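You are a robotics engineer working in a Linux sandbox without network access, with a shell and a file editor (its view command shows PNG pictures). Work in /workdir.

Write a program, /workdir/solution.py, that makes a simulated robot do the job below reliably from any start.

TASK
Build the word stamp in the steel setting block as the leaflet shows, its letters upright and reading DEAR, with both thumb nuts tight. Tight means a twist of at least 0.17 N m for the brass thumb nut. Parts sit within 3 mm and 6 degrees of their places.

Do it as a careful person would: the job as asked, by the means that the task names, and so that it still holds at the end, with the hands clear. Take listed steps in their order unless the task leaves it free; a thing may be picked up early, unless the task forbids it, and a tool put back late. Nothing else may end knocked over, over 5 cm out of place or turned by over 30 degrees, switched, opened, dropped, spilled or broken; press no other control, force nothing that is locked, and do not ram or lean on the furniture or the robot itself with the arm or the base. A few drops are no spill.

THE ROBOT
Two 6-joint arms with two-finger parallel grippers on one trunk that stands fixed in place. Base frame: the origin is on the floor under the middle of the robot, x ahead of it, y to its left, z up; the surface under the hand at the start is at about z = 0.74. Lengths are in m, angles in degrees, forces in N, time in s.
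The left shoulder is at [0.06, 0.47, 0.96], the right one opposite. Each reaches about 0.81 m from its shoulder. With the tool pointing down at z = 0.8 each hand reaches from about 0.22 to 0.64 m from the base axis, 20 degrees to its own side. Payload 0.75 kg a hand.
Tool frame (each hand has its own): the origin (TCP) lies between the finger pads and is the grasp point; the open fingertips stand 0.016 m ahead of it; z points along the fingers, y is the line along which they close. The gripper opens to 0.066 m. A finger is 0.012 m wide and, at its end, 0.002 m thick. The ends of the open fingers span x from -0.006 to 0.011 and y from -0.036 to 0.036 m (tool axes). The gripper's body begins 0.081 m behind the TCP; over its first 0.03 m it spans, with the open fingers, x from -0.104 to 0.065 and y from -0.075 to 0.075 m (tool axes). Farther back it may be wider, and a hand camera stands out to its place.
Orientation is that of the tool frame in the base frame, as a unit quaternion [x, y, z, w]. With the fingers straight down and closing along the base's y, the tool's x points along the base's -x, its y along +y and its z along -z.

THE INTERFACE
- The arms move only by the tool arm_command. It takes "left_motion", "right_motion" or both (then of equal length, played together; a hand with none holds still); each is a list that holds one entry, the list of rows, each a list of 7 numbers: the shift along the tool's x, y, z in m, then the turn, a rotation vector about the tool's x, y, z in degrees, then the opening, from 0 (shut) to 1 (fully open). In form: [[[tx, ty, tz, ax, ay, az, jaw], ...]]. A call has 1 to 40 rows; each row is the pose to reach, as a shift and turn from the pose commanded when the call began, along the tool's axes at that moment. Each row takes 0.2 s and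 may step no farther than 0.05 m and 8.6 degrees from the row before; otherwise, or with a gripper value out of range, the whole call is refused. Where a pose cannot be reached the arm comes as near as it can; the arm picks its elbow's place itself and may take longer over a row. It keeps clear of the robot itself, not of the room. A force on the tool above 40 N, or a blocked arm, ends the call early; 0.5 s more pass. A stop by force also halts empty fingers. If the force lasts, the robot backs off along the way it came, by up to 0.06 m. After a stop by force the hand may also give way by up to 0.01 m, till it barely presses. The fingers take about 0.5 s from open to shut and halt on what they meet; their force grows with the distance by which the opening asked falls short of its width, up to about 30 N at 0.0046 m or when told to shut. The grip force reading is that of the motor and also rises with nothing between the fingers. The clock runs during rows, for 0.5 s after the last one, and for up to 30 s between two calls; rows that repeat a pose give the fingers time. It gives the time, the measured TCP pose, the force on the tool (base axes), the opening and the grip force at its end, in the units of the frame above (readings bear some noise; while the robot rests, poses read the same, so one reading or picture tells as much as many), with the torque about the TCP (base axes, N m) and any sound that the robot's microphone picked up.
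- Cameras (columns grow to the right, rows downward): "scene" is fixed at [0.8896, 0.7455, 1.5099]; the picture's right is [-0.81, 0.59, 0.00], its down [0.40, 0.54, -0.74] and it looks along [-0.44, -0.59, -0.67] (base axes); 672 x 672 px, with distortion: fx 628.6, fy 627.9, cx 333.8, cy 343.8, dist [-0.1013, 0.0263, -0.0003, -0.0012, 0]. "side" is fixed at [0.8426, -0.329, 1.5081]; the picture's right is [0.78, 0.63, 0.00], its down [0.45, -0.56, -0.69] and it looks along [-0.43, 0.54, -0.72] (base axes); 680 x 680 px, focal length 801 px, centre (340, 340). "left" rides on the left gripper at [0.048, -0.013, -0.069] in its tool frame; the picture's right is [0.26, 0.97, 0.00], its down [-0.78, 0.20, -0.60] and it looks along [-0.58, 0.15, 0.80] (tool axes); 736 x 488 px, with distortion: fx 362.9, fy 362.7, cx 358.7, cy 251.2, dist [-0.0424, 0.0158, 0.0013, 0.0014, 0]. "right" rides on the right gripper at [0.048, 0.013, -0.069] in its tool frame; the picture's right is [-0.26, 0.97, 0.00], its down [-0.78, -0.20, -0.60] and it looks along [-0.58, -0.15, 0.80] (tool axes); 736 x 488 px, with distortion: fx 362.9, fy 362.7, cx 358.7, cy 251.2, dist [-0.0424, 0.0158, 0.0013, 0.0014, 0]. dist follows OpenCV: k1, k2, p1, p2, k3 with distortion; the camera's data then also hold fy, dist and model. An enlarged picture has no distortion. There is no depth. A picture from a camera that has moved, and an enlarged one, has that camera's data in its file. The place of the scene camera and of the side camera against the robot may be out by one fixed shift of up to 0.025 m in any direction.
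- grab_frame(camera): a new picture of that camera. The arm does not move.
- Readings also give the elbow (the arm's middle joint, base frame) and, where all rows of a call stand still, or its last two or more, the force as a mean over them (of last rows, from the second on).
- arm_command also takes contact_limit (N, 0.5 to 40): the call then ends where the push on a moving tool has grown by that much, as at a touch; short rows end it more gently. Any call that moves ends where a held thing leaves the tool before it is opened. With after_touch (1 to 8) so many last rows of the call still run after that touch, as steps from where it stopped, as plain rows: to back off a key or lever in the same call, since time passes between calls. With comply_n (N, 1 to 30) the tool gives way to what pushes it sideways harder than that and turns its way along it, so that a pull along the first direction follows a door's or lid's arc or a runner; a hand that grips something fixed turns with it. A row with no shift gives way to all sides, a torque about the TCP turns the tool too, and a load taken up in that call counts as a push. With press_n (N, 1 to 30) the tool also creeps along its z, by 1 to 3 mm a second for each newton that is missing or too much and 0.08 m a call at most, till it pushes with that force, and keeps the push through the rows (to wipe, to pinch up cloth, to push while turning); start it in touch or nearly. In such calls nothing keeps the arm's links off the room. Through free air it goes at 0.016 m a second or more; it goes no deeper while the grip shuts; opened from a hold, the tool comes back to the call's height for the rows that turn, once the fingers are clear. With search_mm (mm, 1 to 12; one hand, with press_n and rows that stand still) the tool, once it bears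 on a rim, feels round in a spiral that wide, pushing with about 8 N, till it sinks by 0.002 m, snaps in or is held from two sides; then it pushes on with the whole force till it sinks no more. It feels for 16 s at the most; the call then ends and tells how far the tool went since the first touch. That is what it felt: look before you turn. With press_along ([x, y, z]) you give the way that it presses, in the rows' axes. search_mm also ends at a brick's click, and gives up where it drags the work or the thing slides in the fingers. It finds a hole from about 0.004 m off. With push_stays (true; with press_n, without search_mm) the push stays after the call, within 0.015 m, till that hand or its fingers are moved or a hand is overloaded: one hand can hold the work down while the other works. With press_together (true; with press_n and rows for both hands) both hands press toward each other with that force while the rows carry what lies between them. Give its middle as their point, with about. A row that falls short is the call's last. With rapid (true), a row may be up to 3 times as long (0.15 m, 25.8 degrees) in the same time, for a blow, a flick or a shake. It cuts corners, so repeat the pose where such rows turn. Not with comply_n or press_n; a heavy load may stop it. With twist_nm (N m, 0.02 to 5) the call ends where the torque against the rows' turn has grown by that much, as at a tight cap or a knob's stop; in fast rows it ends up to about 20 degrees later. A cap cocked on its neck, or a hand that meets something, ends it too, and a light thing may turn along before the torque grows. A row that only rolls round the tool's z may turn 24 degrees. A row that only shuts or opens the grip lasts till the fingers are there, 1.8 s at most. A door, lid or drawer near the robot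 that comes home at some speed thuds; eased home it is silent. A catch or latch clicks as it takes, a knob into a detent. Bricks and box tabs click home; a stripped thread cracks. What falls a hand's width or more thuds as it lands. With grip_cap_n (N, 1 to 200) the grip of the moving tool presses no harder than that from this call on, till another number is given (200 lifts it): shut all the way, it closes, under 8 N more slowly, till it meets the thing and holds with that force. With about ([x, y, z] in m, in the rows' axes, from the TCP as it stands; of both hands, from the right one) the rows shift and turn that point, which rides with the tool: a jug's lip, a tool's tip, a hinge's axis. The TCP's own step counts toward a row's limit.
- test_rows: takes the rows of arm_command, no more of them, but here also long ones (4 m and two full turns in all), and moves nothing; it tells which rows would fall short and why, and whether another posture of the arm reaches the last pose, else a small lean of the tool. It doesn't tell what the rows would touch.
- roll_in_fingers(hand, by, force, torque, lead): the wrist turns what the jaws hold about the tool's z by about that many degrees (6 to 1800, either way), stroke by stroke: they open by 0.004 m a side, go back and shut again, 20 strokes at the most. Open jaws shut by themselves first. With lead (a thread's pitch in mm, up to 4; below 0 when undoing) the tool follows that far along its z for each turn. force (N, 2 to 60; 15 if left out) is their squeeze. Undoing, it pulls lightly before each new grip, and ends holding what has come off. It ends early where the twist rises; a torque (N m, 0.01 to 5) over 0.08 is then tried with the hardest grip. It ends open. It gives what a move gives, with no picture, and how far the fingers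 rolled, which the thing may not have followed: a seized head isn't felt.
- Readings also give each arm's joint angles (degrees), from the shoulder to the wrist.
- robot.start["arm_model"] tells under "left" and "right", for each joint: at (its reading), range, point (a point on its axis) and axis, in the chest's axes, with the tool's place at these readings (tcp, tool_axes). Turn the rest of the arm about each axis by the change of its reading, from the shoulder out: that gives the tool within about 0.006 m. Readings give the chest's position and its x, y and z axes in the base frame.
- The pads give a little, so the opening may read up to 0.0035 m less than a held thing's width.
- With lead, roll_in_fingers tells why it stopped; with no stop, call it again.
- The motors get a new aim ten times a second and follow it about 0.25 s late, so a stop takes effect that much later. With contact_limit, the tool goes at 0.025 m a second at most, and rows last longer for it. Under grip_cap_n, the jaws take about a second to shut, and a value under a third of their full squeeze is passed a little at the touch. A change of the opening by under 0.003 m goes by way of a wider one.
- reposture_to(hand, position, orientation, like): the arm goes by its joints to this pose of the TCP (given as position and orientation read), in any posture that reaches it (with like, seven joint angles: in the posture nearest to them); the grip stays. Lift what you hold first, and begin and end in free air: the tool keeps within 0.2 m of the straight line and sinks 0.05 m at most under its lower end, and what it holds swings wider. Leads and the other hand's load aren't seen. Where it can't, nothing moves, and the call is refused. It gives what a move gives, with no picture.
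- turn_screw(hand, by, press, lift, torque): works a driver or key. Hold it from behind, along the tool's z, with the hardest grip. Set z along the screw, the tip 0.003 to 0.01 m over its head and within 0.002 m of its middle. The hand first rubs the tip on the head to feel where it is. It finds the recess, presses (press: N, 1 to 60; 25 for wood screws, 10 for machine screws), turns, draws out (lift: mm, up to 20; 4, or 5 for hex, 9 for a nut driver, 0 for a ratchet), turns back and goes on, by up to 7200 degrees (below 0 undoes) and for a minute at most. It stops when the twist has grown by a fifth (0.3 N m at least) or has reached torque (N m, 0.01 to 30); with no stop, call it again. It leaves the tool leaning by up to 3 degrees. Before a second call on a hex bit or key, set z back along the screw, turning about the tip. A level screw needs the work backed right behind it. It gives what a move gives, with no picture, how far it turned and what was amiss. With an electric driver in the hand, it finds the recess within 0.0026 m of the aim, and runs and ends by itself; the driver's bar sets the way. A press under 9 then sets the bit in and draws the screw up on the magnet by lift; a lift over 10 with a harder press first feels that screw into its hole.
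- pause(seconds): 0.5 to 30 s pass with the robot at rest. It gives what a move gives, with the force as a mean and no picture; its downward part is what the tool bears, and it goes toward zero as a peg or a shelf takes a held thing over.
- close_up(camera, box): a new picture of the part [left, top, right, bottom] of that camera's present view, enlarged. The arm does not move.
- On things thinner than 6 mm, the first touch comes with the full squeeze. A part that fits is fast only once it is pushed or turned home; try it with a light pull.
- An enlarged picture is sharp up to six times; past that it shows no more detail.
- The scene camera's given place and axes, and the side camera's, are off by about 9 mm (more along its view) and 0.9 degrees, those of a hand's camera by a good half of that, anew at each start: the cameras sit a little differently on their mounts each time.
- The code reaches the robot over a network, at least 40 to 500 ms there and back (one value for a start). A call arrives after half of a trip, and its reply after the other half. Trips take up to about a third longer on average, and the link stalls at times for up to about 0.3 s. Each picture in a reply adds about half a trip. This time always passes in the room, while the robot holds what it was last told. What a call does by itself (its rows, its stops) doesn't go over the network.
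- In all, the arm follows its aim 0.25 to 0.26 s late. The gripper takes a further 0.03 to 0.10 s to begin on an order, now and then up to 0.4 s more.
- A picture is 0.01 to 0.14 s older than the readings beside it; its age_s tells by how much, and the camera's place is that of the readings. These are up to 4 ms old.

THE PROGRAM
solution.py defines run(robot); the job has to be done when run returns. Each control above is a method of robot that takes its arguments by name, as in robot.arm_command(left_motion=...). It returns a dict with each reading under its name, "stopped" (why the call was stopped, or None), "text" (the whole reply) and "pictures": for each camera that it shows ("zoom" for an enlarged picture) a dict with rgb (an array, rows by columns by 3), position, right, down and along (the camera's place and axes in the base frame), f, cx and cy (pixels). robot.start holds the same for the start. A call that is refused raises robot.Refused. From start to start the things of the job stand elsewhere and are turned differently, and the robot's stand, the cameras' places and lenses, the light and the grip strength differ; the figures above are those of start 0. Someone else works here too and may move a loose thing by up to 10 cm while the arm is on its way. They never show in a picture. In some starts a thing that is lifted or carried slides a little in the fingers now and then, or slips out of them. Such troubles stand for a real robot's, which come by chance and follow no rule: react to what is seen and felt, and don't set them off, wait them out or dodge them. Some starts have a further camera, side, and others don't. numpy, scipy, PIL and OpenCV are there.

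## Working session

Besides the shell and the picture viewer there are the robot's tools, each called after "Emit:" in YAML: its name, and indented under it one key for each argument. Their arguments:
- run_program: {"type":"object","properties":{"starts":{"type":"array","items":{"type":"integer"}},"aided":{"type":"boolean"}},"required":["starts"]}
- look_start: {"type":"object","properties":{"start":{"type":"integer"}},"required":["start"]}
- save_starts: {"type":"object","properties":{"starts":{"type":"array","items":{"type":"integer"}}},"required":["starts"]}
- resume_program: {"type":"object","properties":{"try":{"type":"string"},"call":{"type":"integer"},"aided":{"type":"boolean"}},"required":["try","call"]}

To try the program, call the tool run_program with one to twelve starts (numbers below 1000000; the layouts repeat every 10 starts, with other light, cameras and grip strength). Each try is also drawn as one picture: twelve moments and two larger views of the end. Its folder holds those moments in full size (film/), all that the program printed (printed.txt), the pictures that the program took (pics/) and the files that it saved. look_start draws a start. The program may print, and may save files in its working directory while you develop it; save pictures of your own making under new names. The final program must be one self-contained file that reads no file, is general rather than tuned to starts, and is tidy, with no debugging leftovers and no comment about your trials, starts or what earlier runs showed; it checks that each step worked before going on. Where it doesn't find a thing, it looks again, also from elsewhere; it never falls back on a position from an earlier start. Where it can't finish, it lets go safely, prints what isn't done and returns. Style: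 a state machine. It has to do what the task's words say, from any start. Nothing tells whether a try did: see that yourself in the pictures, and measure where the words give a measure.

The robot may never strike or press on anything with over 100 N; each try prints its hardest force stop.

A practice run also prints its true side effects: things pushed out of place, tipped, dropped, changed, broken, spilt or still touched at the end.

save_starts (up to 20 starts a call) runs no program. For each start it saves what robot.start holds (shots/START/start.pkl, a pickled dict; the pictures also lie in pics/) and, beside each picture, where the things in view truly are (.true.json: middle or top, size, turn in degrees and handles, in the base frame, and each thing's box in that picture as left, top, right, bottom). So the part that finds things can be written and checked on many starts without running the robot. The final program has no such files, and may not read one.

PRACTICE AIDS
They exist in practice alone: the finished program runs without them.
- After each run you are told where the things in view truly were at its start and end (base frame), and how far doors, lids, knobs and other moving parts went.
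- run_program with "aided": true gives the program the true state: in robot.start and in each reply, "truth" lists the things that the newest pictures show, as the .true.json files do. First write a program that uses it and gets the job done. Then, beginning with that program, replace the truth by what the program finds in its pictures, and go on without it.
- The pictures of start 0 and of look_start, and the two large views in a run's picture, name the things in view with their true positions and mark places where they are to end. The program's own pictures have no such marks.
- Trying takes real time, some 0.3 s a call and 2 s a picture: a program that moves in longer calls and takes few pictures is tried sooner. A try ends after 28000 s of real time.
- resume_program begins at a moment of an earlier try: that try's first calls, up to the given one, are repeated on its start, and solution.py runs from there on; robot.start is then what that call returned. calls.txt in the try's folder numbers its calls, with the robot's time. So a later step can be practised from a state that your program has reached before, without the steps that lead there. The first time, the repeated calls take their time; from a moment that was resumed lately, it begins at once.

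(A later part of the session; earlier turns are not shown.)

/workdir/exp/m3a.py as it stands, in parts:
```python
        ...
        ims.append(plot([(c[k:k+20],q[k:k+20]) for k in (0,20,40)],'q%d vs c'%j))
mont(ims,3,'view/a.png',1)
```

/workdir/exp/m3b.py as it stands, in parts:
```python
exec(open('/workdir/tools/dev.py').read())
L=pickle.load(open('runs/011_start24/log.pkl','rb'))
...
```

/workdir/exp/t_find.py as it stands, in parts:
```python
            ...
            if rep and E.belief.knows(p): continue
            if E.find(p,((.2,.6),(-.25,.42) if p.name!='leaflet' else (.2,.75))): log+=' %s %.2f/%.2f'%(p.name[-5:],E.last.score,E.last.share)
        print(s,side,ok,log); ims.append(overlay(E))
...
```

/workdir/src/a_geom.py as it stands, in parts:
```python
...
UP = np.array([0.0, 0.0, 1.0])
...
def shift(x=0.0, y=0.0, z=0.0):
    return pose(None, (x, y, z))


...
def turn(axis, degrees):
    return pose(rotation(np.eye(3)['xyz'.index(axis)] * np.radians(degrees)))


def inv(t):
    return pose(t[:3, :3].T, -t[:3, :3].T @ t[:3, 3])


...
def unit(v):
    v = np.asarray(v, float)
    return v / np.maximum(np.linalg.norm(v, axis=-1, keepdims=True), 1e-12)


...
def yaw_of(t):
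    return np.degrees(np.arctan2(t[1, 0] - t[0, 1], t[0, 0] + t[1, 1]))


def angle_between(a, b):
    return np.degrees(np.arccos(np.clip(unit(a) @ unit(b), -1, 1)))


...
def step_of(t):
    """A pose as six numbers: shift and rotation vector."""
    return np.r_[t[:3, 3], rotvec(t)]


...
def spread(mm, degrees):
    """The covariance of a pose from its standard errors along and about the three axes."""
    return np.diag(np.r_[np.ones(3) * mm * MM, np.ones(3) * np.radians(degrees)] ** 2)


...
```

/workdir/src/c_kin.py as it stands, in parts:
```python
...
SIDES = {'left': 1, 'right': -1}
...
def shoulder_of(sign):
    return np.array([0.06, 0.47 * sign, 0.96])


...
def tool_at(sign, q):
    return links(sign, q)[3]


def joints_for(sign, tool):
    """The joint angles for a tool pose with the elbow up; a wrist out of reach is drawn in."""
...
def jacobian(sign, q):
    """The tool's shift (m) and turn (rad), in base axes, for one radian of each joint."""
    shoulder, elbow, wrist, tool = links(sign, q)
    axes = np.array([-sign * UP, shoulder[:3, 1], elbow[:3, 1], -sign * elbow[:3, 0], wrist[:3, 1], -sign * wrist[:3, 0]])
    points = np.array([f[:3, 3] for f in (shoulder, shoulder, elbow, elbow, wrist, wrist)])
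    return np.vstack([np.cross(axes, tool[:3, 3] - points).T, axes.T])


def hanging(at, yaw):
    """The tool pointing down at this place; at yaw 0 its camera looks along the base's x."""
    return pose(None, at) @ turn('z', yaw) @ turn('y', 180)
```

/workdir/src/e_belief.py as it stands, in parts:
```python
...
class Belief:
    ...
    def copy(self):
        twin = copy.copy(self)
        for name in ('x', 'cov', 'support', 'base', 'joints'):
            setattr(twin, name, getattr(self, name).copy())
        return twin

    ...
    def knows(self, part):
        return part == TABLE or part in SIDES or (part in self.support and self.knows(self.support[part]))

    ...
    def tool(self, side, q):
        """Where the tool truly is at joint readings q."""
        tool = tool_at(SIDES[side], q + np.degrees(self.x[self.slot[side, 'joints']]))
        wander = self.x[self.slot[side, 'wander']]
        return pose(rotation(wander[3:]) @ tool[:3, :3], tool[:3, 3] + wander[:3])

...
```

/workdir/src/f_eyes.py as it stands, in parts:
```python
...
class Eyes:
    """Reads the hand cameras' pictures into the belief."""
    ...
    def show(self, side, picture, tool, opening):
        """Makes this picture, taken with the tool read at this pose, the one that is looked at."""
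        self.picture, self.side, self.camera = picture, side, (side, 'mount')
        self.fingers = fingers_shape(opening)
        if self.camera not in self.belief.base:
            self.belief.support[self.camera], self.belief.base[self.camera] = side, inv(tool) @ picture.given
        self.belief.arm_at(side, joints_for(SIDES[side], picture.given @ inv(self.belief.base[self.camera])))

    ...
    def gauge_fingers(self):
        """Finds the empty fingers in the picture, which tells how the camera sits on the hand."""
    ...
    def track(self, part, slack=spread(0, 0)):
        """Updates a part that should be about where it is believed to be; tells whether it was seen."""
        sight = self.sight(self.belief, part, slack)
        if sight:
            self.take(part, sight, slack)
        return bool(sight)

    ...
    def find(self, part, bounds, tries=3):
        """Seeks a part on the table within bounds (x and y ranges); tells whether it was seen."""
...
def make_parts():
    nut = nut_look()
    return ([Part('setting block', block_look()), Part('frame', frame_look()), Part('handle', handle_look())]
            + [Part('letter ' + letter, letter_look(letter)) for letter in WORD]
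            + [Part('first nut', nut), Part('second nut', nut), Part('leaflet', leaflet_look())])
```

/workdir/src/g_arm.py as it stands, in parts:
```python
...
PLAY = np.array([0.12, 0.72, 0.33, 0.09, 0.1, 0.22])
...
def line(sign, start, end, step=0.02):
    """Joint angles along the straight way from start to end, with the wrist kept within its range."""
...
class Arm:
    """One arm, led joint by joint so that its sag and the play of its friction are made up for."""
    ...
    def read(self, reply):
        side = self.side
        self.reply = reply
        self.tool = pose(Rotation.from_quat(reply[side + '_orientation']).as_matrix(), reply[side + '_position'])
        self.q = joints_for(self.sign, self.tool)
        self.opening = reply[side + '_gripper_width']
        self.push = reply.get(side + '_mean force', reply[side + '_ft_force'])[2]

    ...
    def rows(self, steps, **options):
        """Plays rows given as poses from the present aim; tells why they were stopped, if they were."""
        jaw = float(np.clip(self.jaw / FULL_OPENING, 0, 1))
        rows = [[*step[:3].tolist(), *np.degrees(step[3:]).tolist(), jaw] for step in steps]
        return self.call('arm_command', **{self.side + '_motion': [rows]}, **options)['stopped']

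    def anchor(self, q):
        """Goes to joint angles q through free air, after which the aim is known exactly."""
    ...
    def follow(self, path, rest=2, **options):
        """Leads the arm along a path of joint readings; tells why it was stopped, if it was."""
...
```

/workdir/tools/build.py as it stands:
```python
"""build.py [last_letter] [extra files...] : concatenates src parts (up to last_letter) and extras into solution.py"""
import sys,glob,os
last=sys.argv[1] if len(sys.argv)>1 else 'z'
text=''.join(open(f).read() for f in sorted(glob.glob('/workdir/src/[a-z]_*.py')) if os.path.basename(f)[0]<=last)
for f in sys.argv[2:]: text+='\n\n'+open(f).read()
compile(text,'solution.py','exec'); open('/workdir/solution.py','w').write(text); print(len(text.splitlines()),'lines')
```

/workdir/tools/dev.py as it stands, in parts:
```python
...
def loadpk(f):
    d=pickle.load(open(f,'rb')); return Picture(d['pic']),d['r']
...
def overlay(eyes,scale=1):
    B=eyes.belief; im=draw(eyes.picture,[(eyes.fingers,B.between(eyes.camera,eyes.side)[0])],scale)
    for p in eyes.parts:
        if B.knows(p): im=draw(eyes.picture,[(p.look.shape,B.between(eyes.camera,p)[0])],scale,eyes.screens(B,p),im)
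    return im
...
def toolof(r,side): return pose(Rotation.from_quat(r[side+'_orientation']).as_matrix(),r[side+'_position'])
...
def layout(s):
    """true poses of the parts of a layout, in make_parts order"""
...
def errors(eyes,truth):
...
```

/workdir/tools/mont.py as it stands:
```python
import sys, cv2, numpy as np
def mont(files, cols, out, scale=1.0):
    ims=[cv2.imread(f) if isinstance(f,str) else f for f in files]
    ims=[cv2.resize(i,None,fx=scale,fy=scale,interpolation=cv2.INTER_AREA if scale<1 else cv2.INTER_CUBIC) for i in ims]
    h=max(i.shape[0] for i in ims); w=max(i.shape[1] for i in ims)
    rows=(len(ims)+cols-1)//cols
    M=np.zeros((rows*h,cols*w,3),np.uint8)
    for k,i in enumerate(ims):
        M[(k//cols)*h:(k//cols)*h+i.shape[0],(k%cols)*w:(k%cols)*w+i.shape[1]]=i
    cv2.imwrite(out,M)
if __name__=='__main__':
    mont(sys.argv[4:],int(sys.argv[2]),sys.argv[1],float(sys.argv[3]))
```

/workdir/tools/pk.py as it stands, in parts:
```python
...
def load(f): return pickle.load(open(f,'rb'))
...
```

View /workdir/start0/pics/000_side.png

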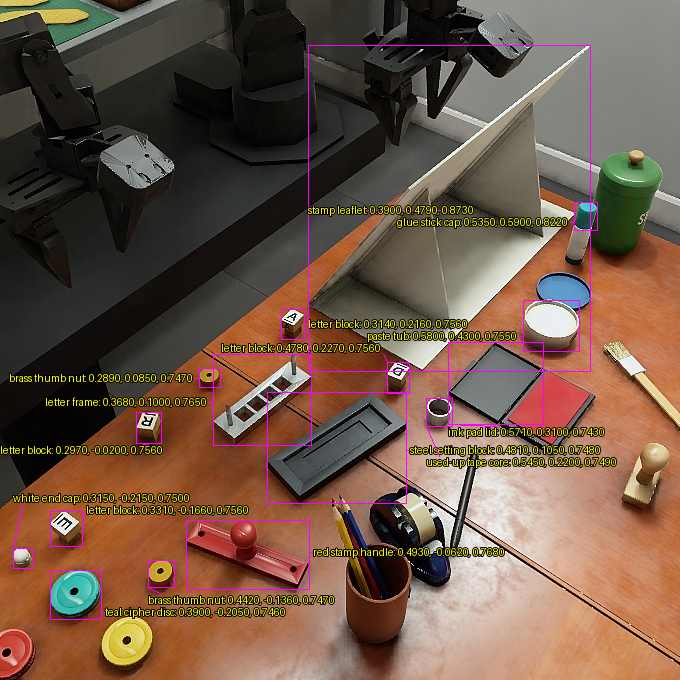

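```bash
cd /workdir && cat > exp/t_survey.py <<'EOF'
exec(open('/workdir/tools/dev.py').read())
parts=make_parts(); ims=[]
for s in map(int,sys.argv[1:]):
    E=Eyes(parts); truth=layout(s); t0=time.time()
    for k in range(6):
        side='left' if k<4 else 'right'
        pic,r=loadpk(f'runs/010_start{s}/s{k}.pkl')
        E.show(side,pic,toolof(r,side),r[side+'_gripper_width']); ok=E.gauge_fingers() if k in (0,4) else ''; log=''
        t1=time.time()
        for p in parts[:-1]:
            if E.belief.knows(p):
                if E.track(p,spread((30,30,.1),(.1,.1,15)) if 0 else spread(0,0)): log+=' (%s %.2f/%.2f)'%(p.name[-5:],E.last.score,E.last.share)
            elif E.find(p,((.2,.6),(-.25,.42))): log+=' %s %.2f/%.2f'%(p.name[-5:],E.last.score,E.last.share)
        print(s,k,side,ok,log,'%.1fs'%(time.time()-t1)); ims.append(overlay(E))
    print('   ',errors(E,truth),'%.1fs'%(time.time()-t0))
mont(ims[:6],2,'view/a.png',1)
EOF
python exp/t_survey.py 20 23 24 25 27 28 29
```

```text
20 0 left True  block 0.81/1.00 frame 0.91/1.00 ter E 0.83/0.96 ter A 0.82/0.96 ter R 0.86/0.85 t nut 0.89/0.64 13.3s
20 1 left   (block 0.85/0.81) (frame 0.94/0.95) ter D 0.86/0.75 (ter A 0.91/0.80) (ter R 0.80/0.83) (t nut 0.89/0.64) d nut 0.61/0.64 3.9s
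20 2 left   (block 0.72/0.77) (frame 0.96/0.73) (ter D 0.76/0.84) (ter A 0.84/0.96) (t nut 0.89/0.31) 2.0s
20 3 left   (block 0.96/0.51) (frame 0.94/1.00) andle 0.90/0.77 (ter D 0.76/0.79) (ter E 0.87/1.00) (ter A 0.83/0.96) (ter R 0.92/0.96) (t nut 0.78/0.64) 2.4s
20 4 right True  (block 0.90/0.54) (frame 0.87/0.60) (andle 0.67/0.78) (ter E 0.82/0.96) (ter A 0.80/0.82) (ter R 0.96/0.94) 0.8s
20 5 right   (block 1.00/0.31) (andle 0.85/0.69) (ter E 0.98/0.96) 0.3s
    0.4,-0.1,1 | 0.4,-1.1,-0 | 1.6,-0.8,-0 | 0.3,0.2,5 | 1.6,-2.2,2 | 0.3,-0.3,-2 | 0.4,-1.2,0 | 0.6,-1.0,0 | 53.3,239.0,0 | -- 24.5s
23 0 left True  block 0.93/1.00 frame 1.00/1.00 andle 0.84/0.78 ter A 0.91/0.96 ter R 0.87/0.80 13.4s
23 1 left   (block 0.94/0.70) (frame 0.93/0.71) (andle 0.84/0.78) ter E 0.97/0.89 (ter A 1.00/0.77) (ter R 0.89/0.80) t nut 0.89/0.64 d nut 0.67/0.64 4.0s
23 2 left   (block 0.87/0.63) (frame 0.93/0.84) (andle 0.85/0.55) (ter E 0.88/0.89) (ter A 0.95/0.96) 1.7s
23 3 left   (block 0.91/0.70) (frame 0.98/0.94) (andle 0.86/0.78) ter D 1.00/0.89 (ter E 0.87/0.90) (ter A 0.88/1.00) (t nut 0.94/0.63) 1.8s
23 4 right True  (block 0.85/0.97) (frame 0.96/0.41) (andle 1.00/0.46) (ter D 0.93/0.85) (ter A 0.93/0.59) (t nut 0.94/0.64) 0.7s
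23 5 right   (block 0.83/0.57) (ter D 0.88/0.93) (t nut 0.83/0.64) 0.5s
    3.2,1.0,1 | 2.8,0.5,0 | 2.6,0.2,0 | 2.7,0.0,1 | 2.2,0.9,1 | 2.7,-0.5,-0 | 2.1,0.5,2 | 2.9,-0.4,-0 | -19.8,423.5,-0 | -- 23.6s
24 0 left True  block 0.81/1.00 frame 0.90/1.00 andle 0.83/0.76 ter D 0.78/0.71 ter E 0.89/0.96 ter A 0.81/0.95 ter R 0.95/0.83 t nut 0.67/0.64 12.1s
24 1 left   (block 0.82/0.81) (frame 0.80/0.81) (andle 0.89/0.72) (ter E 0.82/0.89) (ter A 0.89/0.82) (ter R 0.78/0.84) d nut 0.61/0.64 0.8s
24 2 left   (block 0.85/0.69) (ter E 0.84/0.96) (ter A 0.95/1.00) (ter R 0.89/0.87) 0.6s
24 3 left   (block 0.82/0.51) (frame 0.95/1.00) (andle 0.75/0.78) (ter D 0.76/0.72) (ter E 0.83/0.96) (ter A 0.83/1.00) (ter R 0.83/0.85) (t nut 0.89/0.64) 0.7s
24 4 right True  (block 0.85/0.66) (frame 0.84/0.62) (andle 0.93/0.78) (ter D 0.83/0.72) (ter E 0.90/0.61) (ter A 0.89/0.96) (t nut 0.94/0.64) 1.2s
24 5 right   (block 0.89/0.47) (frame 0.80/0.52) (t nut 0.94/0.64) 0.5s
    1.3,0.2,-0 | 0.4,1.1,-0 | 0.4,1.9,-0 | 0.2,0.8,0 | 2.0,1.3,1 | 1.0,2.2,1 | 1.3,1.6,0 | -0.4,1.6,-0 | -134.3,457.5,-0 | -- 17.6s
25 0 left True  block 0.90/0.89 frame 0.92/1.00 andle 0.81/0.78 ter E 0.94/0.81 ter A 0.83/0.96 ter R 0.81/0.82 t nut 0.94/0.64 d nut 0.78/0.64 12.3s
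25 1 left   (block 0.83/0.97) (frame 0.98/0.86) (andle 0.85/0.74) (ter E 0.95/0.96) (ter A 0.93/0.96) (ter R 0.93/0.81) 2.2s
25 2 left   (block 0.85/0.97) (frame 0.99/0.75) (ter A 0.79/0.96) (ter R 0.91/0.83) 1.4s
25 3 left   (block 0.94/0.52) (frame 0.95/1.00) (andle 0.82/0.76) ter D 0.92/0.93 (ter E 0.87/1.00) (ter A 0.85/0.94) (ter R 0.89/0.81) (t nut 0.89/0.64) (d nut 0.72/0.64) 2.5s
25 4 right True  (block 0.98/0.35) (andle 0.86/0.78) (ter D 0.88/0.86) (ter E 0.90/0.98) (t nut 0.83/0.64) (d nut 0.72/0.64) 0.9s
25 5 right   (andle 0.79/0.45) (ter D 0.92/0.95) (d nut 0.89/0.64) 0.6s
    -2.8,1.7,1 | -2.4,0.1,1 | -0.8,-1.6,1 | 1.8,-0.6,1 | -2.6,-0.8,1 | -4.8,1.4,2 | -4.0,0.9,0 | -0.6,-0.4,0 | -0.2,1.6,0 | -- 21.5s
27 0 left True  block 0.93/1.00 frame 1.00/0.84 andle 0.76/0.78 ter A 0.89/0.96 ter R 0.91/0.83 t nut 0.94/0.64 d nut 0.78/0.64 13.4s
27 1 left   (block 0.91/0.44) (frame 0.96/0.48) (andle 0.94/0.76) ter D 0.89/0.79 ter E 0.98/0.89 (ter A 0.87/0.96) (ter R 0.92/0.88) (t nut 0.89/0.64) (d nut 0.72/0.64) 4.1s
27 2 left   (block 0.96/0.35) (andle 0.88/0.77) (ter E 0.84/0.94) (ter A 0.91/0.96) (t nut 0.75/0.57) 0.6s
27 3 left   (block 0.90/0.91) (frame 0.98/1.00) (andle 0.78/0.78) (ter D 0.88/0.75) (ter E 0.84/0.74) (ter A 0.90/1.00) (ter R 0.94/0.96) (t nut 0.72/0.64) (d nut 0.83/0.64) 1.0s
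27 4 right True  (block 0.81/1.00) (frame 0.92/0.90) (andle 0.79/0.77) (ter D 0.81/0.86) (ter A 0.90/0.83) (ter R 0.86/0.89) 1.0s
27 5 right   (block 0.77/0.91) (frame 0.83/0.68) (ter D 0.94/0.93) (d nut 0.89/0.64) 0.7s
    -2.4,2.3,0 | -1.6,2.3,0 | -2.5,2.4,1 | -1.4,1.2,1 | -2.5,2.0,1 | -2.8,2.4,1 | -2.4,1.8,0 | -2.2,1.9,-0 | -2.2,1.1,-0 | -- 22.4s
28 0 left True  block 0.90/0.84 frame 0.91/0.96 andle 0.83/0.78 ter D 0.87/0.81 ter A 0.85/0.96 ter R 0.95/0.77 t nut 0.94/0.64 d nut 0.83/0.64 13.2s
28 1 left   (block 0.91/0.95) (frame 0.91/1.00) (andle 0.85/0.76) (ter D 0.87/0.84) (ter A 0.82/0.96) (ter R 0.85/0.82) 2.2s
28 2 left   (block 0.87/0.97) (andle 0.90/0.74) (ter D 0.84/0.73) ter E 0.75/0.90 (ter A 0.84/0.96) (ter R 0.93/0.80) 1.8s
28 3 left   (block 0.91/0.87) (frame 0.98/0.98) (andle 0.77/0.55) (ter E 0.82/0.90) (ter R 0.87/0.82) (t nut 0.72/0.64) (d nut 0.78/0.64) 0.8s
28 4 right True  (frame 0.84/0.98) (andle 0.67/0.59) (t nut 0.78/0.64) (d nut 0.72/0.64) 0.9s
28 5 right   (frame 0.73/0.46) (d nut 0.89/0.32) 0.6s
    -0.7,0.6,1 | -0.5,0.8,1 | -1.2,0.0,0 | -1.4,1.2,1 | -1.5,1.0,-0 | -1.2,0.8,-1 | -1.2,1.1,1 | -0.7,0.5,0 | -0.8,1.2,-0 | -- 21.3s
29 0 left True  block 0.78/0.68 frame 0.65/1.00 ter A 0.80/0.96 t nut 0.72/0.64 d nut 0.61/0.64 13.7s
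29 1 left   (block 0.72/1.00) (frame 0.81/0.79) andle 0.84/0.75 ter R 0.81/0.76 (t nut 0.65/0.63) 7.2s
29 2 left   (block 0.74/0.96) (frame 0.90/0.65) (andle 0.71/0.78) ter D 0.83/0.84 (ter R 0.70/0.81) 3.2s
29 3 left   (block 0.88/0.38) (frame 0.67/1.00) (andle 0.64/0.60) (ter A 0.87/0.96) (ter R 0.69/0.51) (t nut 0.89/0.64) (d nut 0.76/0.63) 2.6s
29 4 right True  (andle 0.84/0.65) (ter A 0.91/0.96) (t nut 0.83/0.64) (d nut 0.78/0.64) 3.0s
29 5 right   (ter A 0.95/1.00) (t nut 0.88/0.63) (d nut 0.94/0.64) 1.7s
    -0.9,0.9,1 | 0.4,-0.1,1 | -0.9,-0.3,1 | -0.9,2.3,2 | -- | 0.4,0.8,3 | -2.1,1.1,5 | 1.0,1.4,0 | 1.3,0.2,0 | -- 33.0s
```

View /workdir/view/a.png

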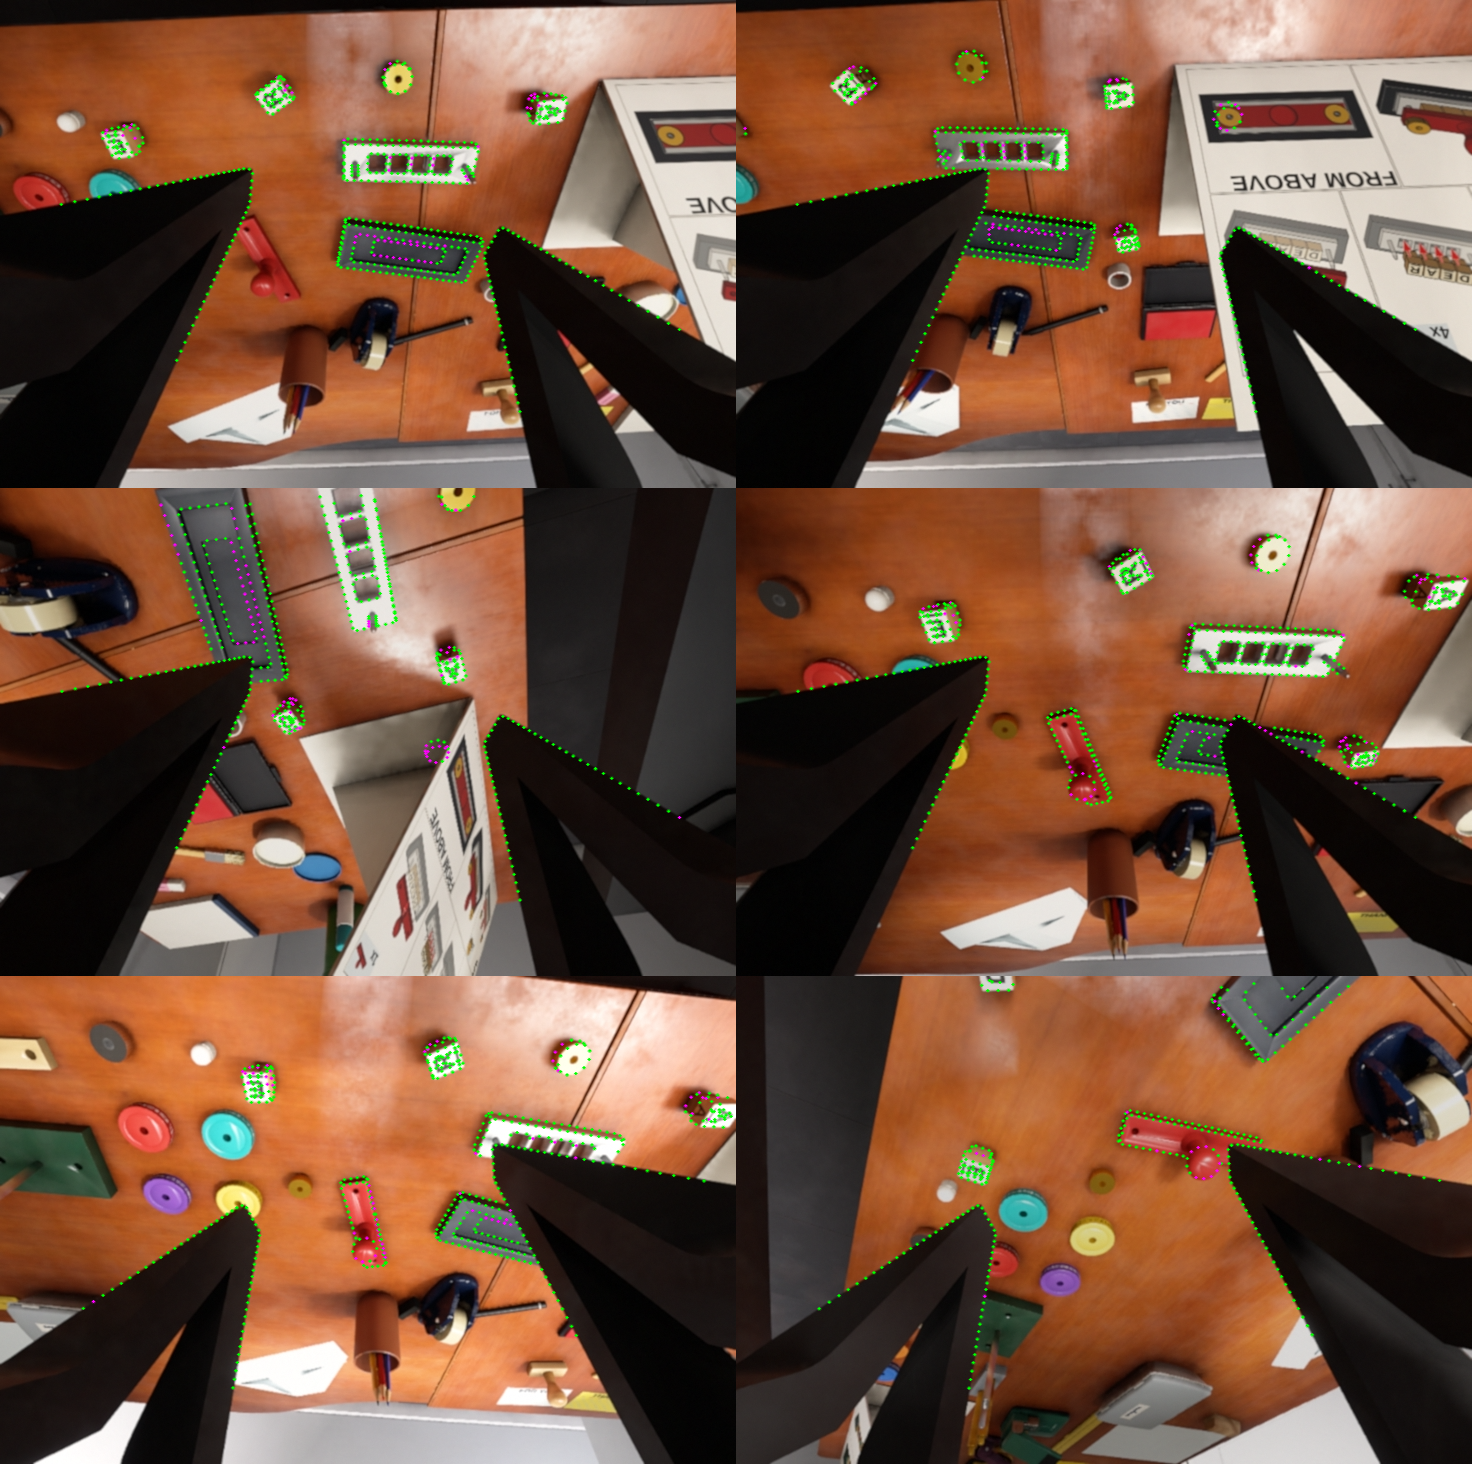

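```bash
cd /workdir && cat > /tmp/l.py <<'EOF'
exec(open('/workdir/tools/dev.py').read())
for s in range(10):
    L=layout(s); print(s,len(L),[ '(%.3f,%.3f,%.0f)'%(*t[:2,3],yaw_of(t)) for t in L])
ims=[]
for s in (20,23,24,25,27,28,29):
    for k in (2,):
        pic,r=loadpk(f'runs/010_start{s}/s{k}.pkl'); ims.append(pic.rgb[:,:,::-1].astype(np.uint8))
mont(ims,3,'view/a.png',.7)
EOF
python /tmp/l.py
```

```text
0 10 ['(0.481,0.105,-102)', '(0.368,0.100,87)', '(0.493,-0.062,17)', '(0.478,0.227,-171)', '(0.331,-0.166,-86)', '(0.314,0.216,6)', '(0.297,-0.020,-150)', '(0.442,-0.136,-88)', '(0.289,0.085,-176)', '(0.390,0.479,-90)']
1 10 ['(0.456,0.107,-94)', '(0.280,-0.066,-71)', '(0.308,0.110,-100)', '(0.450,-0.036,113)', '(0.439,0.238,-27)', '(0.490,0.248,-174)', '(0.440,0.286,-19)', '(0.319,0.267,-33)', '(0.372,0.214,-50)', '(0.378,0.535,-88)']
2 10 ['(0.479,0.066,-94)', '(0.399,0.099,-82)', '(0.315,0.123,-101)', '(0.457,-0.047,-80)', '(0.480,0.241,49)', '(0.394,0.221,143)', '(0.457,0.192,176)', '(0.394,-0.058,-11)', '(0.388,-0.124,-10)', '(0.367,0.493,-88)']
3 9 ['(0.485,0.052,-107)', '(0.391,0.090,-86)', '(0.309,0.091,79)', '(0.406,-0.097,71)', '(0.438,0.228,-71)', '(0.301,0.188,-160)', '(0.491,0.183,106)', '(0.356,-0.070,106)', '(0.351,-0.132,167)']
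4 9 ['(0.497,0.081,-88)', '(0.393,0.024,-94)', '(0.312,0.034,63)', '(0.516,-0.073,40)', '(0.369,0.183,25)', '(0.292,0.137,-59)', '(0.374,0.137,114)', '(0.327,-0.171,82)', '(0.459,-0.100,84)']
5 9 ['(0.463,0.152,-91)', '(0.363,0.139,-86)', '(0.302,-0.036,-97)', '(0.407,-0.082,69)', '(0.296,0.094,25)', '(0.427,0.283,115)', '(0.390,0.241,1)', '(0.461,0.028,-142)', '(0.367,-0.006,-155)']
6 9 ['(0.474,0.081,-65)', '(0.366,0.163,-89)', '(0.292,0.038,-107)', '(0.318,-0.090,80)', '(0.312,0.153,-144)', '(0.311,0.249,-99)', '(0.501,0.249,-115)', '(0.368,-0.029,172)', '(0.318,-0.163,-78)']
7 10 ['(0.484,0.000,73)', '(0.376,-0.013,-85)', '(0.298,0.152,98)', '(0.367,-0.132,178)', '(0.457,0.168,-2)', '(0.357,0.220,70)', '(0.320,0.022,-90)', '(0.374,0.097,-16)', '(0.293,-0.093,112)', '(0.379,0.492,-93)']
8 10 ['(0.426,0.140,-123)', '(0.292,-0.003,-77)', '(0.299,0.215,-84)', '(0.395,0.329,22)', '(0.503,0.303,-89)', '(0.320,0.335,-1)', '(0.418,0.258,48)', '(0.412,0.015,-77)', '(0.517,-0.003,36)', '(0.367,0.595,-91)']
9 10 ['(0.455,0.170,-90)', '(0.369,0.102,-89)', '(0.307,0.214,-98)', '(0.516,0.213,-138)', '(0.376,0.332,151)', '(0.418,0.019,-170)', '(0.492,0.293,28)', '(0.383,-0.030,19)', '(0.489,0.012,-103)', '(0.367,0.587,-94)']
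```

View /workdir/view/a.png

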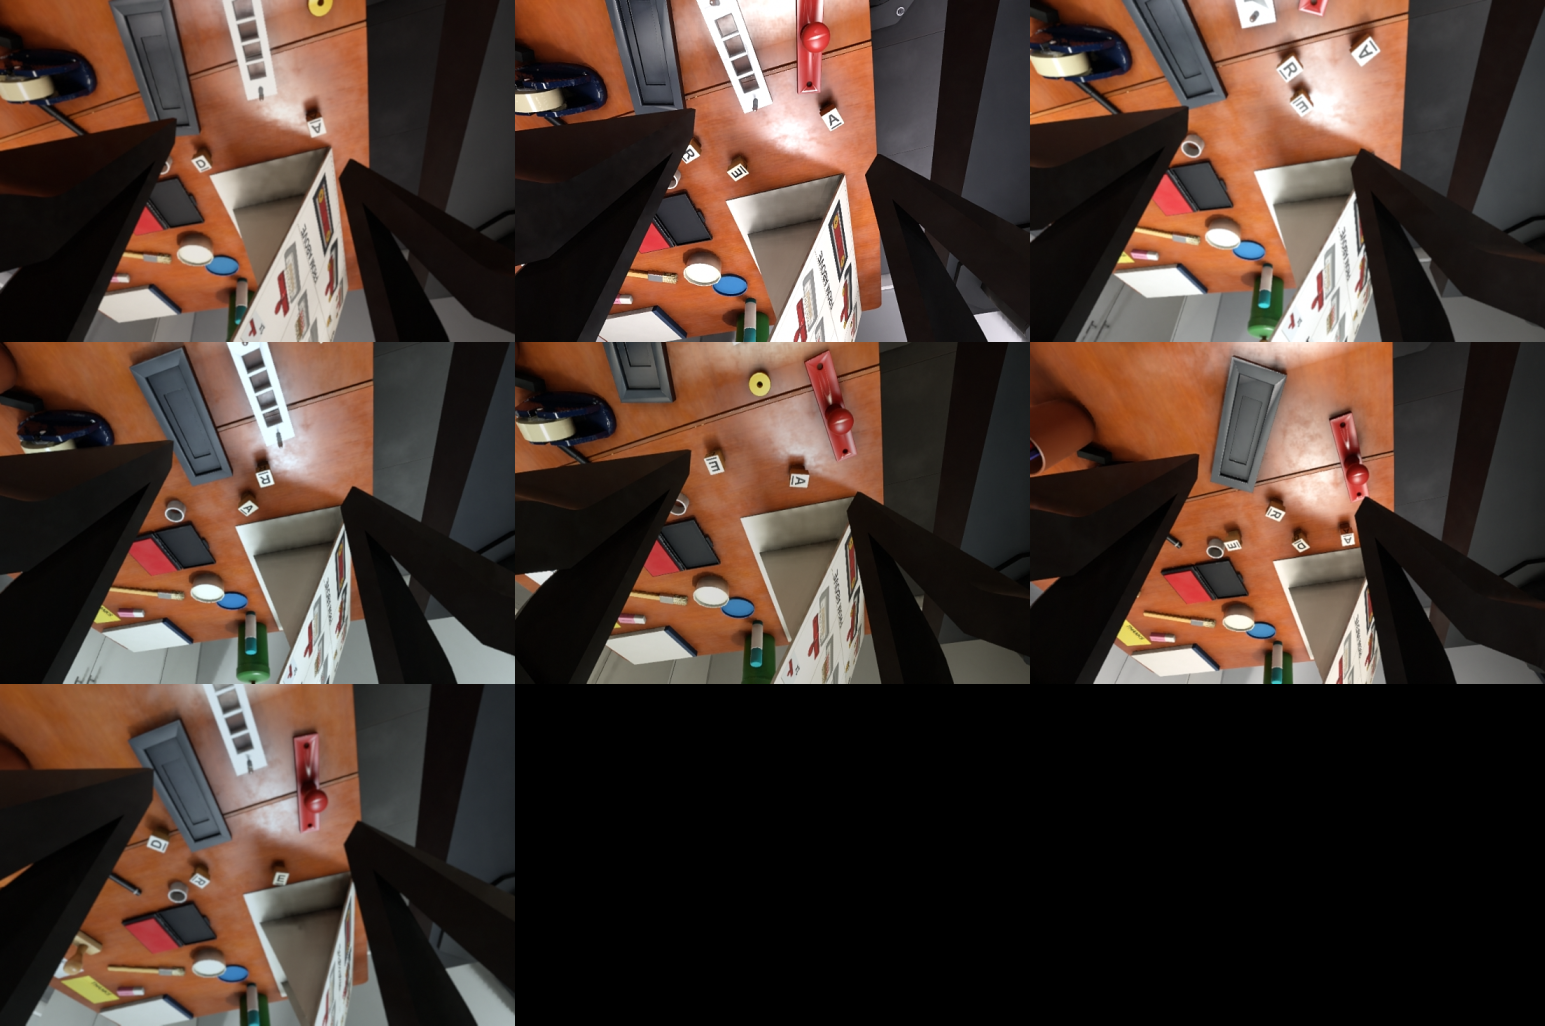

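```bash
cd /workdir && cat > exp/m5.py <<'EOF'
import pickle
def run(robot):
    A={s:Arm(robot,s) for s in SIDES}; L,R=A['left'],A['right']; log=[]
    R.anchor(joints_for(-1,hanging((.28,-.34,1.07),15)))
    L.anchor(joints_for(1,hanging((.33,.12,1.07),0)))
    L.anchor(joints_for(1,hanging((.40,.10,.93),0)))
    def play(dq,rest=1):
        T=tool_at(1,L.aim); L.aim=L.aim+dq; L.rows([step_of(inv(T)@tool_at(1,L.aim))]*(1+rest))
    rng=np.random.default_rng(0)
    for k in range(7):
        G0=hanging((rng.uniform(.43,.48),rng.uniform(.06,.15),.83),rng.choice([-90,80]))
        for c in ('plain','wrist','wrist2'):
            L.follow(line(1,L.q,joints_for(1,hanging((.38+rng.uniform(-.03,.03),.1+rng.uniform(-.08,.08),.9),yaw_of(G0@turn('y',180))))))
            G=G0.copy(); L.follow(line(1,L.q,joints_for(1,shift(z=.03)@G))+[joints_for(1,shift(z=.005)@G)],rest=3); E=[]
            out=unit((G[:3,3]-shoulder_of(1))*[1,1,0]); side=np.cross(UP,out); way=L.way.copy()
            for i in range(10):
                if i>=5: G=shift(z=-.002)@G
                e=(G-L.tool)[:3,3]; e[2]=min(e[2],0)
                if c=='plain': dq=joints_for(1,shift(*e)@L.tool)-L.q
                else:
                    J=jacobian(1,L.q); use=[1,3,4,5]; dq=np.zeros(6)
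                    dq[use]=np.degrees(np.linalg.solve(J[[0,1,2,5]][:,use],np.r_[e,0]))
                    if c=='wrist2':
                        for j in (3,4):
                            if abs(dq[j])>.06 and np.sign(dq[j])!=way[j]: way[j]=np.sign(dq[j]); dq[j]+=way[j]*PLAY[j]*1.2
                q0=L.q.copy(); play(dq)
                d=(L.tool-G)[:3,3]*1e3; E.append(np.r_[d@out,d@side,d[2],angle_between(L.tool[:3,2],-UP),dq,L.q-q0])
            log.append((c,np.array(E)))
    pickle.dump(log,open('log.pkl','wb'))
EOF
python tools/build.py g exp/m5.py
```

```text
979 lines
```

Emit:
run_program:
  starts: [34,39]

```text
start 34: the program ran to its end; ended at 399 s after 255 calls; force stops 0; side effects: none; picture: runs/013_start34/film.png
truly, at the start (base frame, m): steel setting block middle [0.497, 0.081, 0.748], turned -88.0 degrees; letter frame middle [0.393, 0.024, 0.765], turned -94.0 degrees; letter block middle [0.516, -0.073, 0.756], turned 40.0 degrees; letter block middle [0.369, 0.183, 0.756], turned 25.0 degrees; letter block middle [0.292, 0.137, 0.756], turned -59.0 degrees; letter block middle [0.374, 0.137, 0.756], turned 114.0 degrees; red stamp handle middle [0.312, 0.034, 0.768], turned 63.0 degrees; brass thumb nut middle [0.327, -0.171, 0.747], turned 82.0 degrees; brass thumb nut middle [0.459, -0.1, 0.747], turned 84.0 degrees; used-up tape core middle [0.545, 0.22, 0.749], turned 90.0 degrees; white end cap middle [0.315, -0.215, 0.75], turned 90.0 degrees; teal cipher disc middle [0.39, -0.205, 0.746], turned 12.0 degrees; ink pad lid middle [0.571, 0.31, 0.743], turned to 178.0 degrees (shut 0.0, open 178.0); tape spool middle [0.617, 0.061, 0.784], turned 160.0 degrees; tape roll middle [0.621, 0.06, 0.783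], turned 160.0 degrees; steel knurled nut middle [0.312, -0.29, 0.747], turned 90.0 degrees
truly, at the end (base frame, m): steel setting block middle [0.497, 0.081, 0.748], turned -88.0 degrees; letter frame middle [0.393, 0.024, 0.765], turned -94.0 degrees; letter block middle [0.516, -0.073, 0.756], turned 40.0 degrees; letter block middle [0.369, 0.183, 0.756], turned 25.0 degrees; letter block middle [0.292, 0.137, 0.756], turned -59.0 degrees; letter block middle [0.374, 0.137, 0.756], turned 114.0 degrees; red stamp handle middle [0.312, 0.034, 0.768], turned 63.0 degrees; brass thumb nut middle [0.327, -0.171, 0.747], turned 82.0 degrees; brass thumb nut middle [0.459, -0.1, 0.747], turned 84.0 degrees; used-up tape core middle [0.545, 0.22, 0.749], turned 90.0 degrees; tape spool middle [0.617, 0.061, 0.784], turned 160.0 degrees; tape roll middle [0.621, 0.06, 0.783], turned 160.0 degrees; tape dispenser middle [0.618, 0.061, 0.768], turned 160.0 degrees; black pen middle [0.632, 0.146, 0.745], turned 22.0 degrees; pen cap middle [0.654, 0.091, 0.745], turned 22.0 degrees; ink pad lid middle [0.571, 0.31, 0.743], turned to 178.0 degrees (shut 0.0, open 178.0)
truly, parts that move: ink pad lid turns from 0 (shut) to 178 (open) degrees: 178 at the start, 178 to 178 on the way, 178 at the end

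start 39: the program ran to its end; ended at 406 s after 255 calls; force stops 0; side effects: none; picture: runs/013_start39/film.png
truly, at the start (base frame, m): steel setting block middle [0.455, 0.17, 0.748], turned -90.0 degrees; letter frame middle [0.369, 0.102, 0.765], turned -89.0 degrees; letter block middle [0.516, 0.213, 0.756], turned -138.0 degrees; letter block middle [0.376, 0.332, 0.756], turned 151.0 degrees; letter block middle [0.418, 0.019, 0.756], turned -170.0 degrees; letter block middle [0.492, 0.293, 0.756], turned 28.0 degrees; red stamp handle middle [0.307, 0.214, 0.768], turned -98.0 degrees; brass thumb nut middle [0.383, -0.03, 0.747], turned 19.0 degrees; brass thumb nut middle [0.489, 0.012, 0.747], turned -103.0 degrees; teal cipher disc middle [0.39, -0.105, 0.746], turned 12.0 degrees; white end cap middle [0.315, -0.115, 0.75], turned 90.0 degrees; yellow cipher disc middle [0.47, -0.105, 0.746], turned 137.0 degrees; red cipher disc middle [0.39, -0.185, 0.746], turned -176.0 degrees; steel knurled nut middle [0.312, -0.19, 0.747], turned 90.0 degrees; purple cipher disc middle [0.47, -0.185, 0.746], turned -82.0 degrees; pencil middle [0.621, 0.06, 0.827], turned 91.0 degrees
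truly, at the end (base frame, m): steel setting block middle [0.455, 0.17, 0.748], turned -90.0 degrees; letter frame middle [0.369, 0.102, 0.765], turned -89.0 degrees; letter block middle [0.516, 0.213, 0.756], turned -138.0 degrees; letter block middle [0.376, 0.332, 0.756], turned 151.0 degrees; letter block middle [0.418, 0.019, 0.756], turned -170.0 degrees; letter block middle [0.492, 0.293, 0.756], turned 28.0 degrees; red stamp handle middle [0.307, 0.214, 0.768], turned -98.0 degrees; brass thumb nut middle [0.383, -0.03, 0.747], turned 19.0 degrees; brass thumb nut middle [0.489, 0.012, 0.747], turned -103.0 degrees; tape spool middle [0.617, 0.161, 0.784], turned 160.0 degrees; tape roll middle [0.621, 0.16, 0.783], turned 160.0 degrees; tape dispenser middle [0.618, 0.161, 0.768], turned 160.0 degrees; colored pencil middle [0.621, 0.077, 0.827], turned 89.0 degrees; colored pencil middle [0.621, 0.069, 0.826], turned 90.0 degrees; pencil middle [0.621, 0.06, 0.827], turned 91.0 degrees; eraser middle [0.637, 0.113, 0.749], turned 146.0 degrees
```

```bash
cd /workdir && cat > exp/m5a.py <<'EOF'
import pickle,glob,numpy as np,sys
np.set_printoptions(precision=2,suppress=True,linewidth=170)
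log=sum((pickle.load(open(f,'rb')) for f in glob.glob(sys.argv[1]+'*/log.pkl')),[])
for c in sorted({c for c,_ in log}):
    E=np.array([e for k,e in log if k==c]); print(c,len(E))
    print(' rad',np.sqrt((E[:,:,0]**2).mean(0))); print(' sid',np.sqrt((E[:,:,1]**2).mean(0))); print(' z  ',E[:,:,2].mean(0),'sd',E[:,:,2].std(0).mean()); print(' til',E[:,:,3].mean(0))
for c in ('wrist','wrist2'):
    print([e for k,e in log if k==c][1])
EOF
python exp/m5a.py runs/013
```

```text
plain 14
 rad [0.89 0.81 0.92 0.97 0.67 0.64 0.72 0.63 0.76 1.28]
 sid [0.85 0.52 0.46 0.4  0.46 0.44 0.41 0.32 0.33 0.31]
 z   [-0.39 -1.66 -2.91 -3.46 -4.03 -2.2  -0.88  0.41  0.94  1.34] sd 0.8607698695762419
 til [0.39 0.38 0.41 0.43 0.45 0.46 0.45 0.43 0.4  0.35]
wrist 14
 rad [1.55 1.05 0.96 0.64 1.14 0.75 0.67 0.91 0.9  0.7 ]
 sid [0.69 0.51 0.74 0.54 0.35 0.58 0.41 0.45 0.56 0.55]
 z   [-1.79 -2.61 -3.   -3.29 -3.55 -1.81 -0.18  0.76  0.41  0.3 ] sd 0.961477991339067
 til [0.63 0.56 0.56 0.49 0.52 0.47 0.48 0.51 0.53 0.59]
wrist2 14
 rad [1.23 0.92 0.65 0.65 0.59 0.76 0.83 0.65 1.05 0.84]
 sid [0.4  0.53 0.43 0.31 0.33 0.43 0.27 0.24 0.49 0.5 ]
 z   [-0.74 -2.19 -3.44 -3.66 -3.86 -2.48 -0.82  0.86  0.66  0.43] sd 1.2109725937479219
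 til [0.53 0.52 0.49 0.49 0.45 0.47 0.42 0.47 0.56 0.55]
[[-0.36  1.47  0.    0.23  0.    0.5   0.    0.45 -0.46 -0.15  0.    0.4   0.2  -0.   -0.6   0.  ]
 [-1.62 -0.31 -3.1   0.49  0.   -0.    0.    0.45 -0.1  -0.15 -0.01  0.28  0.1   0.57  0.02 -0.2 ]
 [-0.19 -0.96 -3.3   0.58  0.   -0.    0.   -0.09 -0.46  0.03 -0.03 -0.    0.04  0.3  -0.47 -0.38]
 [-0.3  -0.66 -3.5   0.47  0.   -0.    0.   -0.29 -0.06  0.1   0.01 -0.02  0.07 -0.12 -0.07 -0.03]
 [-0.23 -0.6  -3.6   0.47  0.   -0.    0.   -0.2  -0.09  0.07 -0.01  0.02 -0.03  0.    0.   -0.01]
 [-0.09  1.3  -1.7   0.11  0.   -0.    0.   -0.18 -0.07  0.06  0.01  0.08 -0.12 -0.62  0.1   0.23]
 [ 1.3   0.37  0.1   0.47  0.    0.03  0.    0.4  -0.05 -0.14 -0.   -0.01  0.06  0.3  -0.48 -0.11]
 [ 1.02  0.4   1.8   0.47  0.    0.22  0.    0.11  0.22 -0.04 -0.   -0.04  0.13  0.   -0.09 -0.  ]
 [-2.04 -0.91 -1.5   0.65  0.    0.41  0.    0.12  0.02 -0.04  0.05  0.49  0.15  0.26  0.31  0.28]
 [-0.16 -0.68  0.3   0.46  0.    0.05  0.   -0.28 -0.62  0.09 -0.04  0.08 -0.11  0.05 -0.42 -0.06]]
[[-0.2   0.32 -1.1   0.16  0.    0.57  0.    0.33 -0.54 -0.07  0.05  0.68  0.   -0.01 -0.57  0.05]
 [-0.28  0.26 -1.4   0.16  0.   -0.    0.    0.1  -0.06 -0.03  0.01  0.01  0.05 -0.   -0.05  0.01]
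 [-0.82  0.46 -2.8   0.36  0.   -0.    0.    0.08 -0.08 -0.03 -0.01  0.17 -0.03 -0.03  0.09 -0.  ]
 [-1.24 -0.14 -4.    0.36  0.   -0.    0.    0.14 -0.24 -0.05 -0.02  0.02  0.2   0.24 -0.2  -0.1 ]
 [-0.04 -0.84 -3.9   0.36  0.   -0.    0.   -0.04 -0.36  0.01 -0.02  0.1  -0.21  0.27 -0.09 -0.11]
 [ 0.1  -0.85 -2.    0.26  0.   -0.    0.   -0.36 -0.01  0.09  0.04  0.03 -0.04 -0.12 -0.01  0.09]
 [-0.04 -0.2  -0.5   0.16  0.   -0.    0.   -0.26  0.03  0.09 -0.03 -0.    0.1  -0.12 -0.11  0.01]
 [-0.01  0.09  1.4   0.16  0.    0.16  0.   -0.06 -0.12  0.02 -0.03  0.01 -0.01 -0.   -0.01 -0.03]
 [ 0.93  0.2   1.    0.16  0.    0.36  0.    0.03 -0.25 -0.01 -0.02  0.23  0.06  0.03 -0.51 -0.03]
 [ 0.92  0.84 -0.7   0.16  0.    0.32  0.    0.17  0.05 -0.02  0.03  0.46 -0.12 -0.27 -0.14  0.12]]
```

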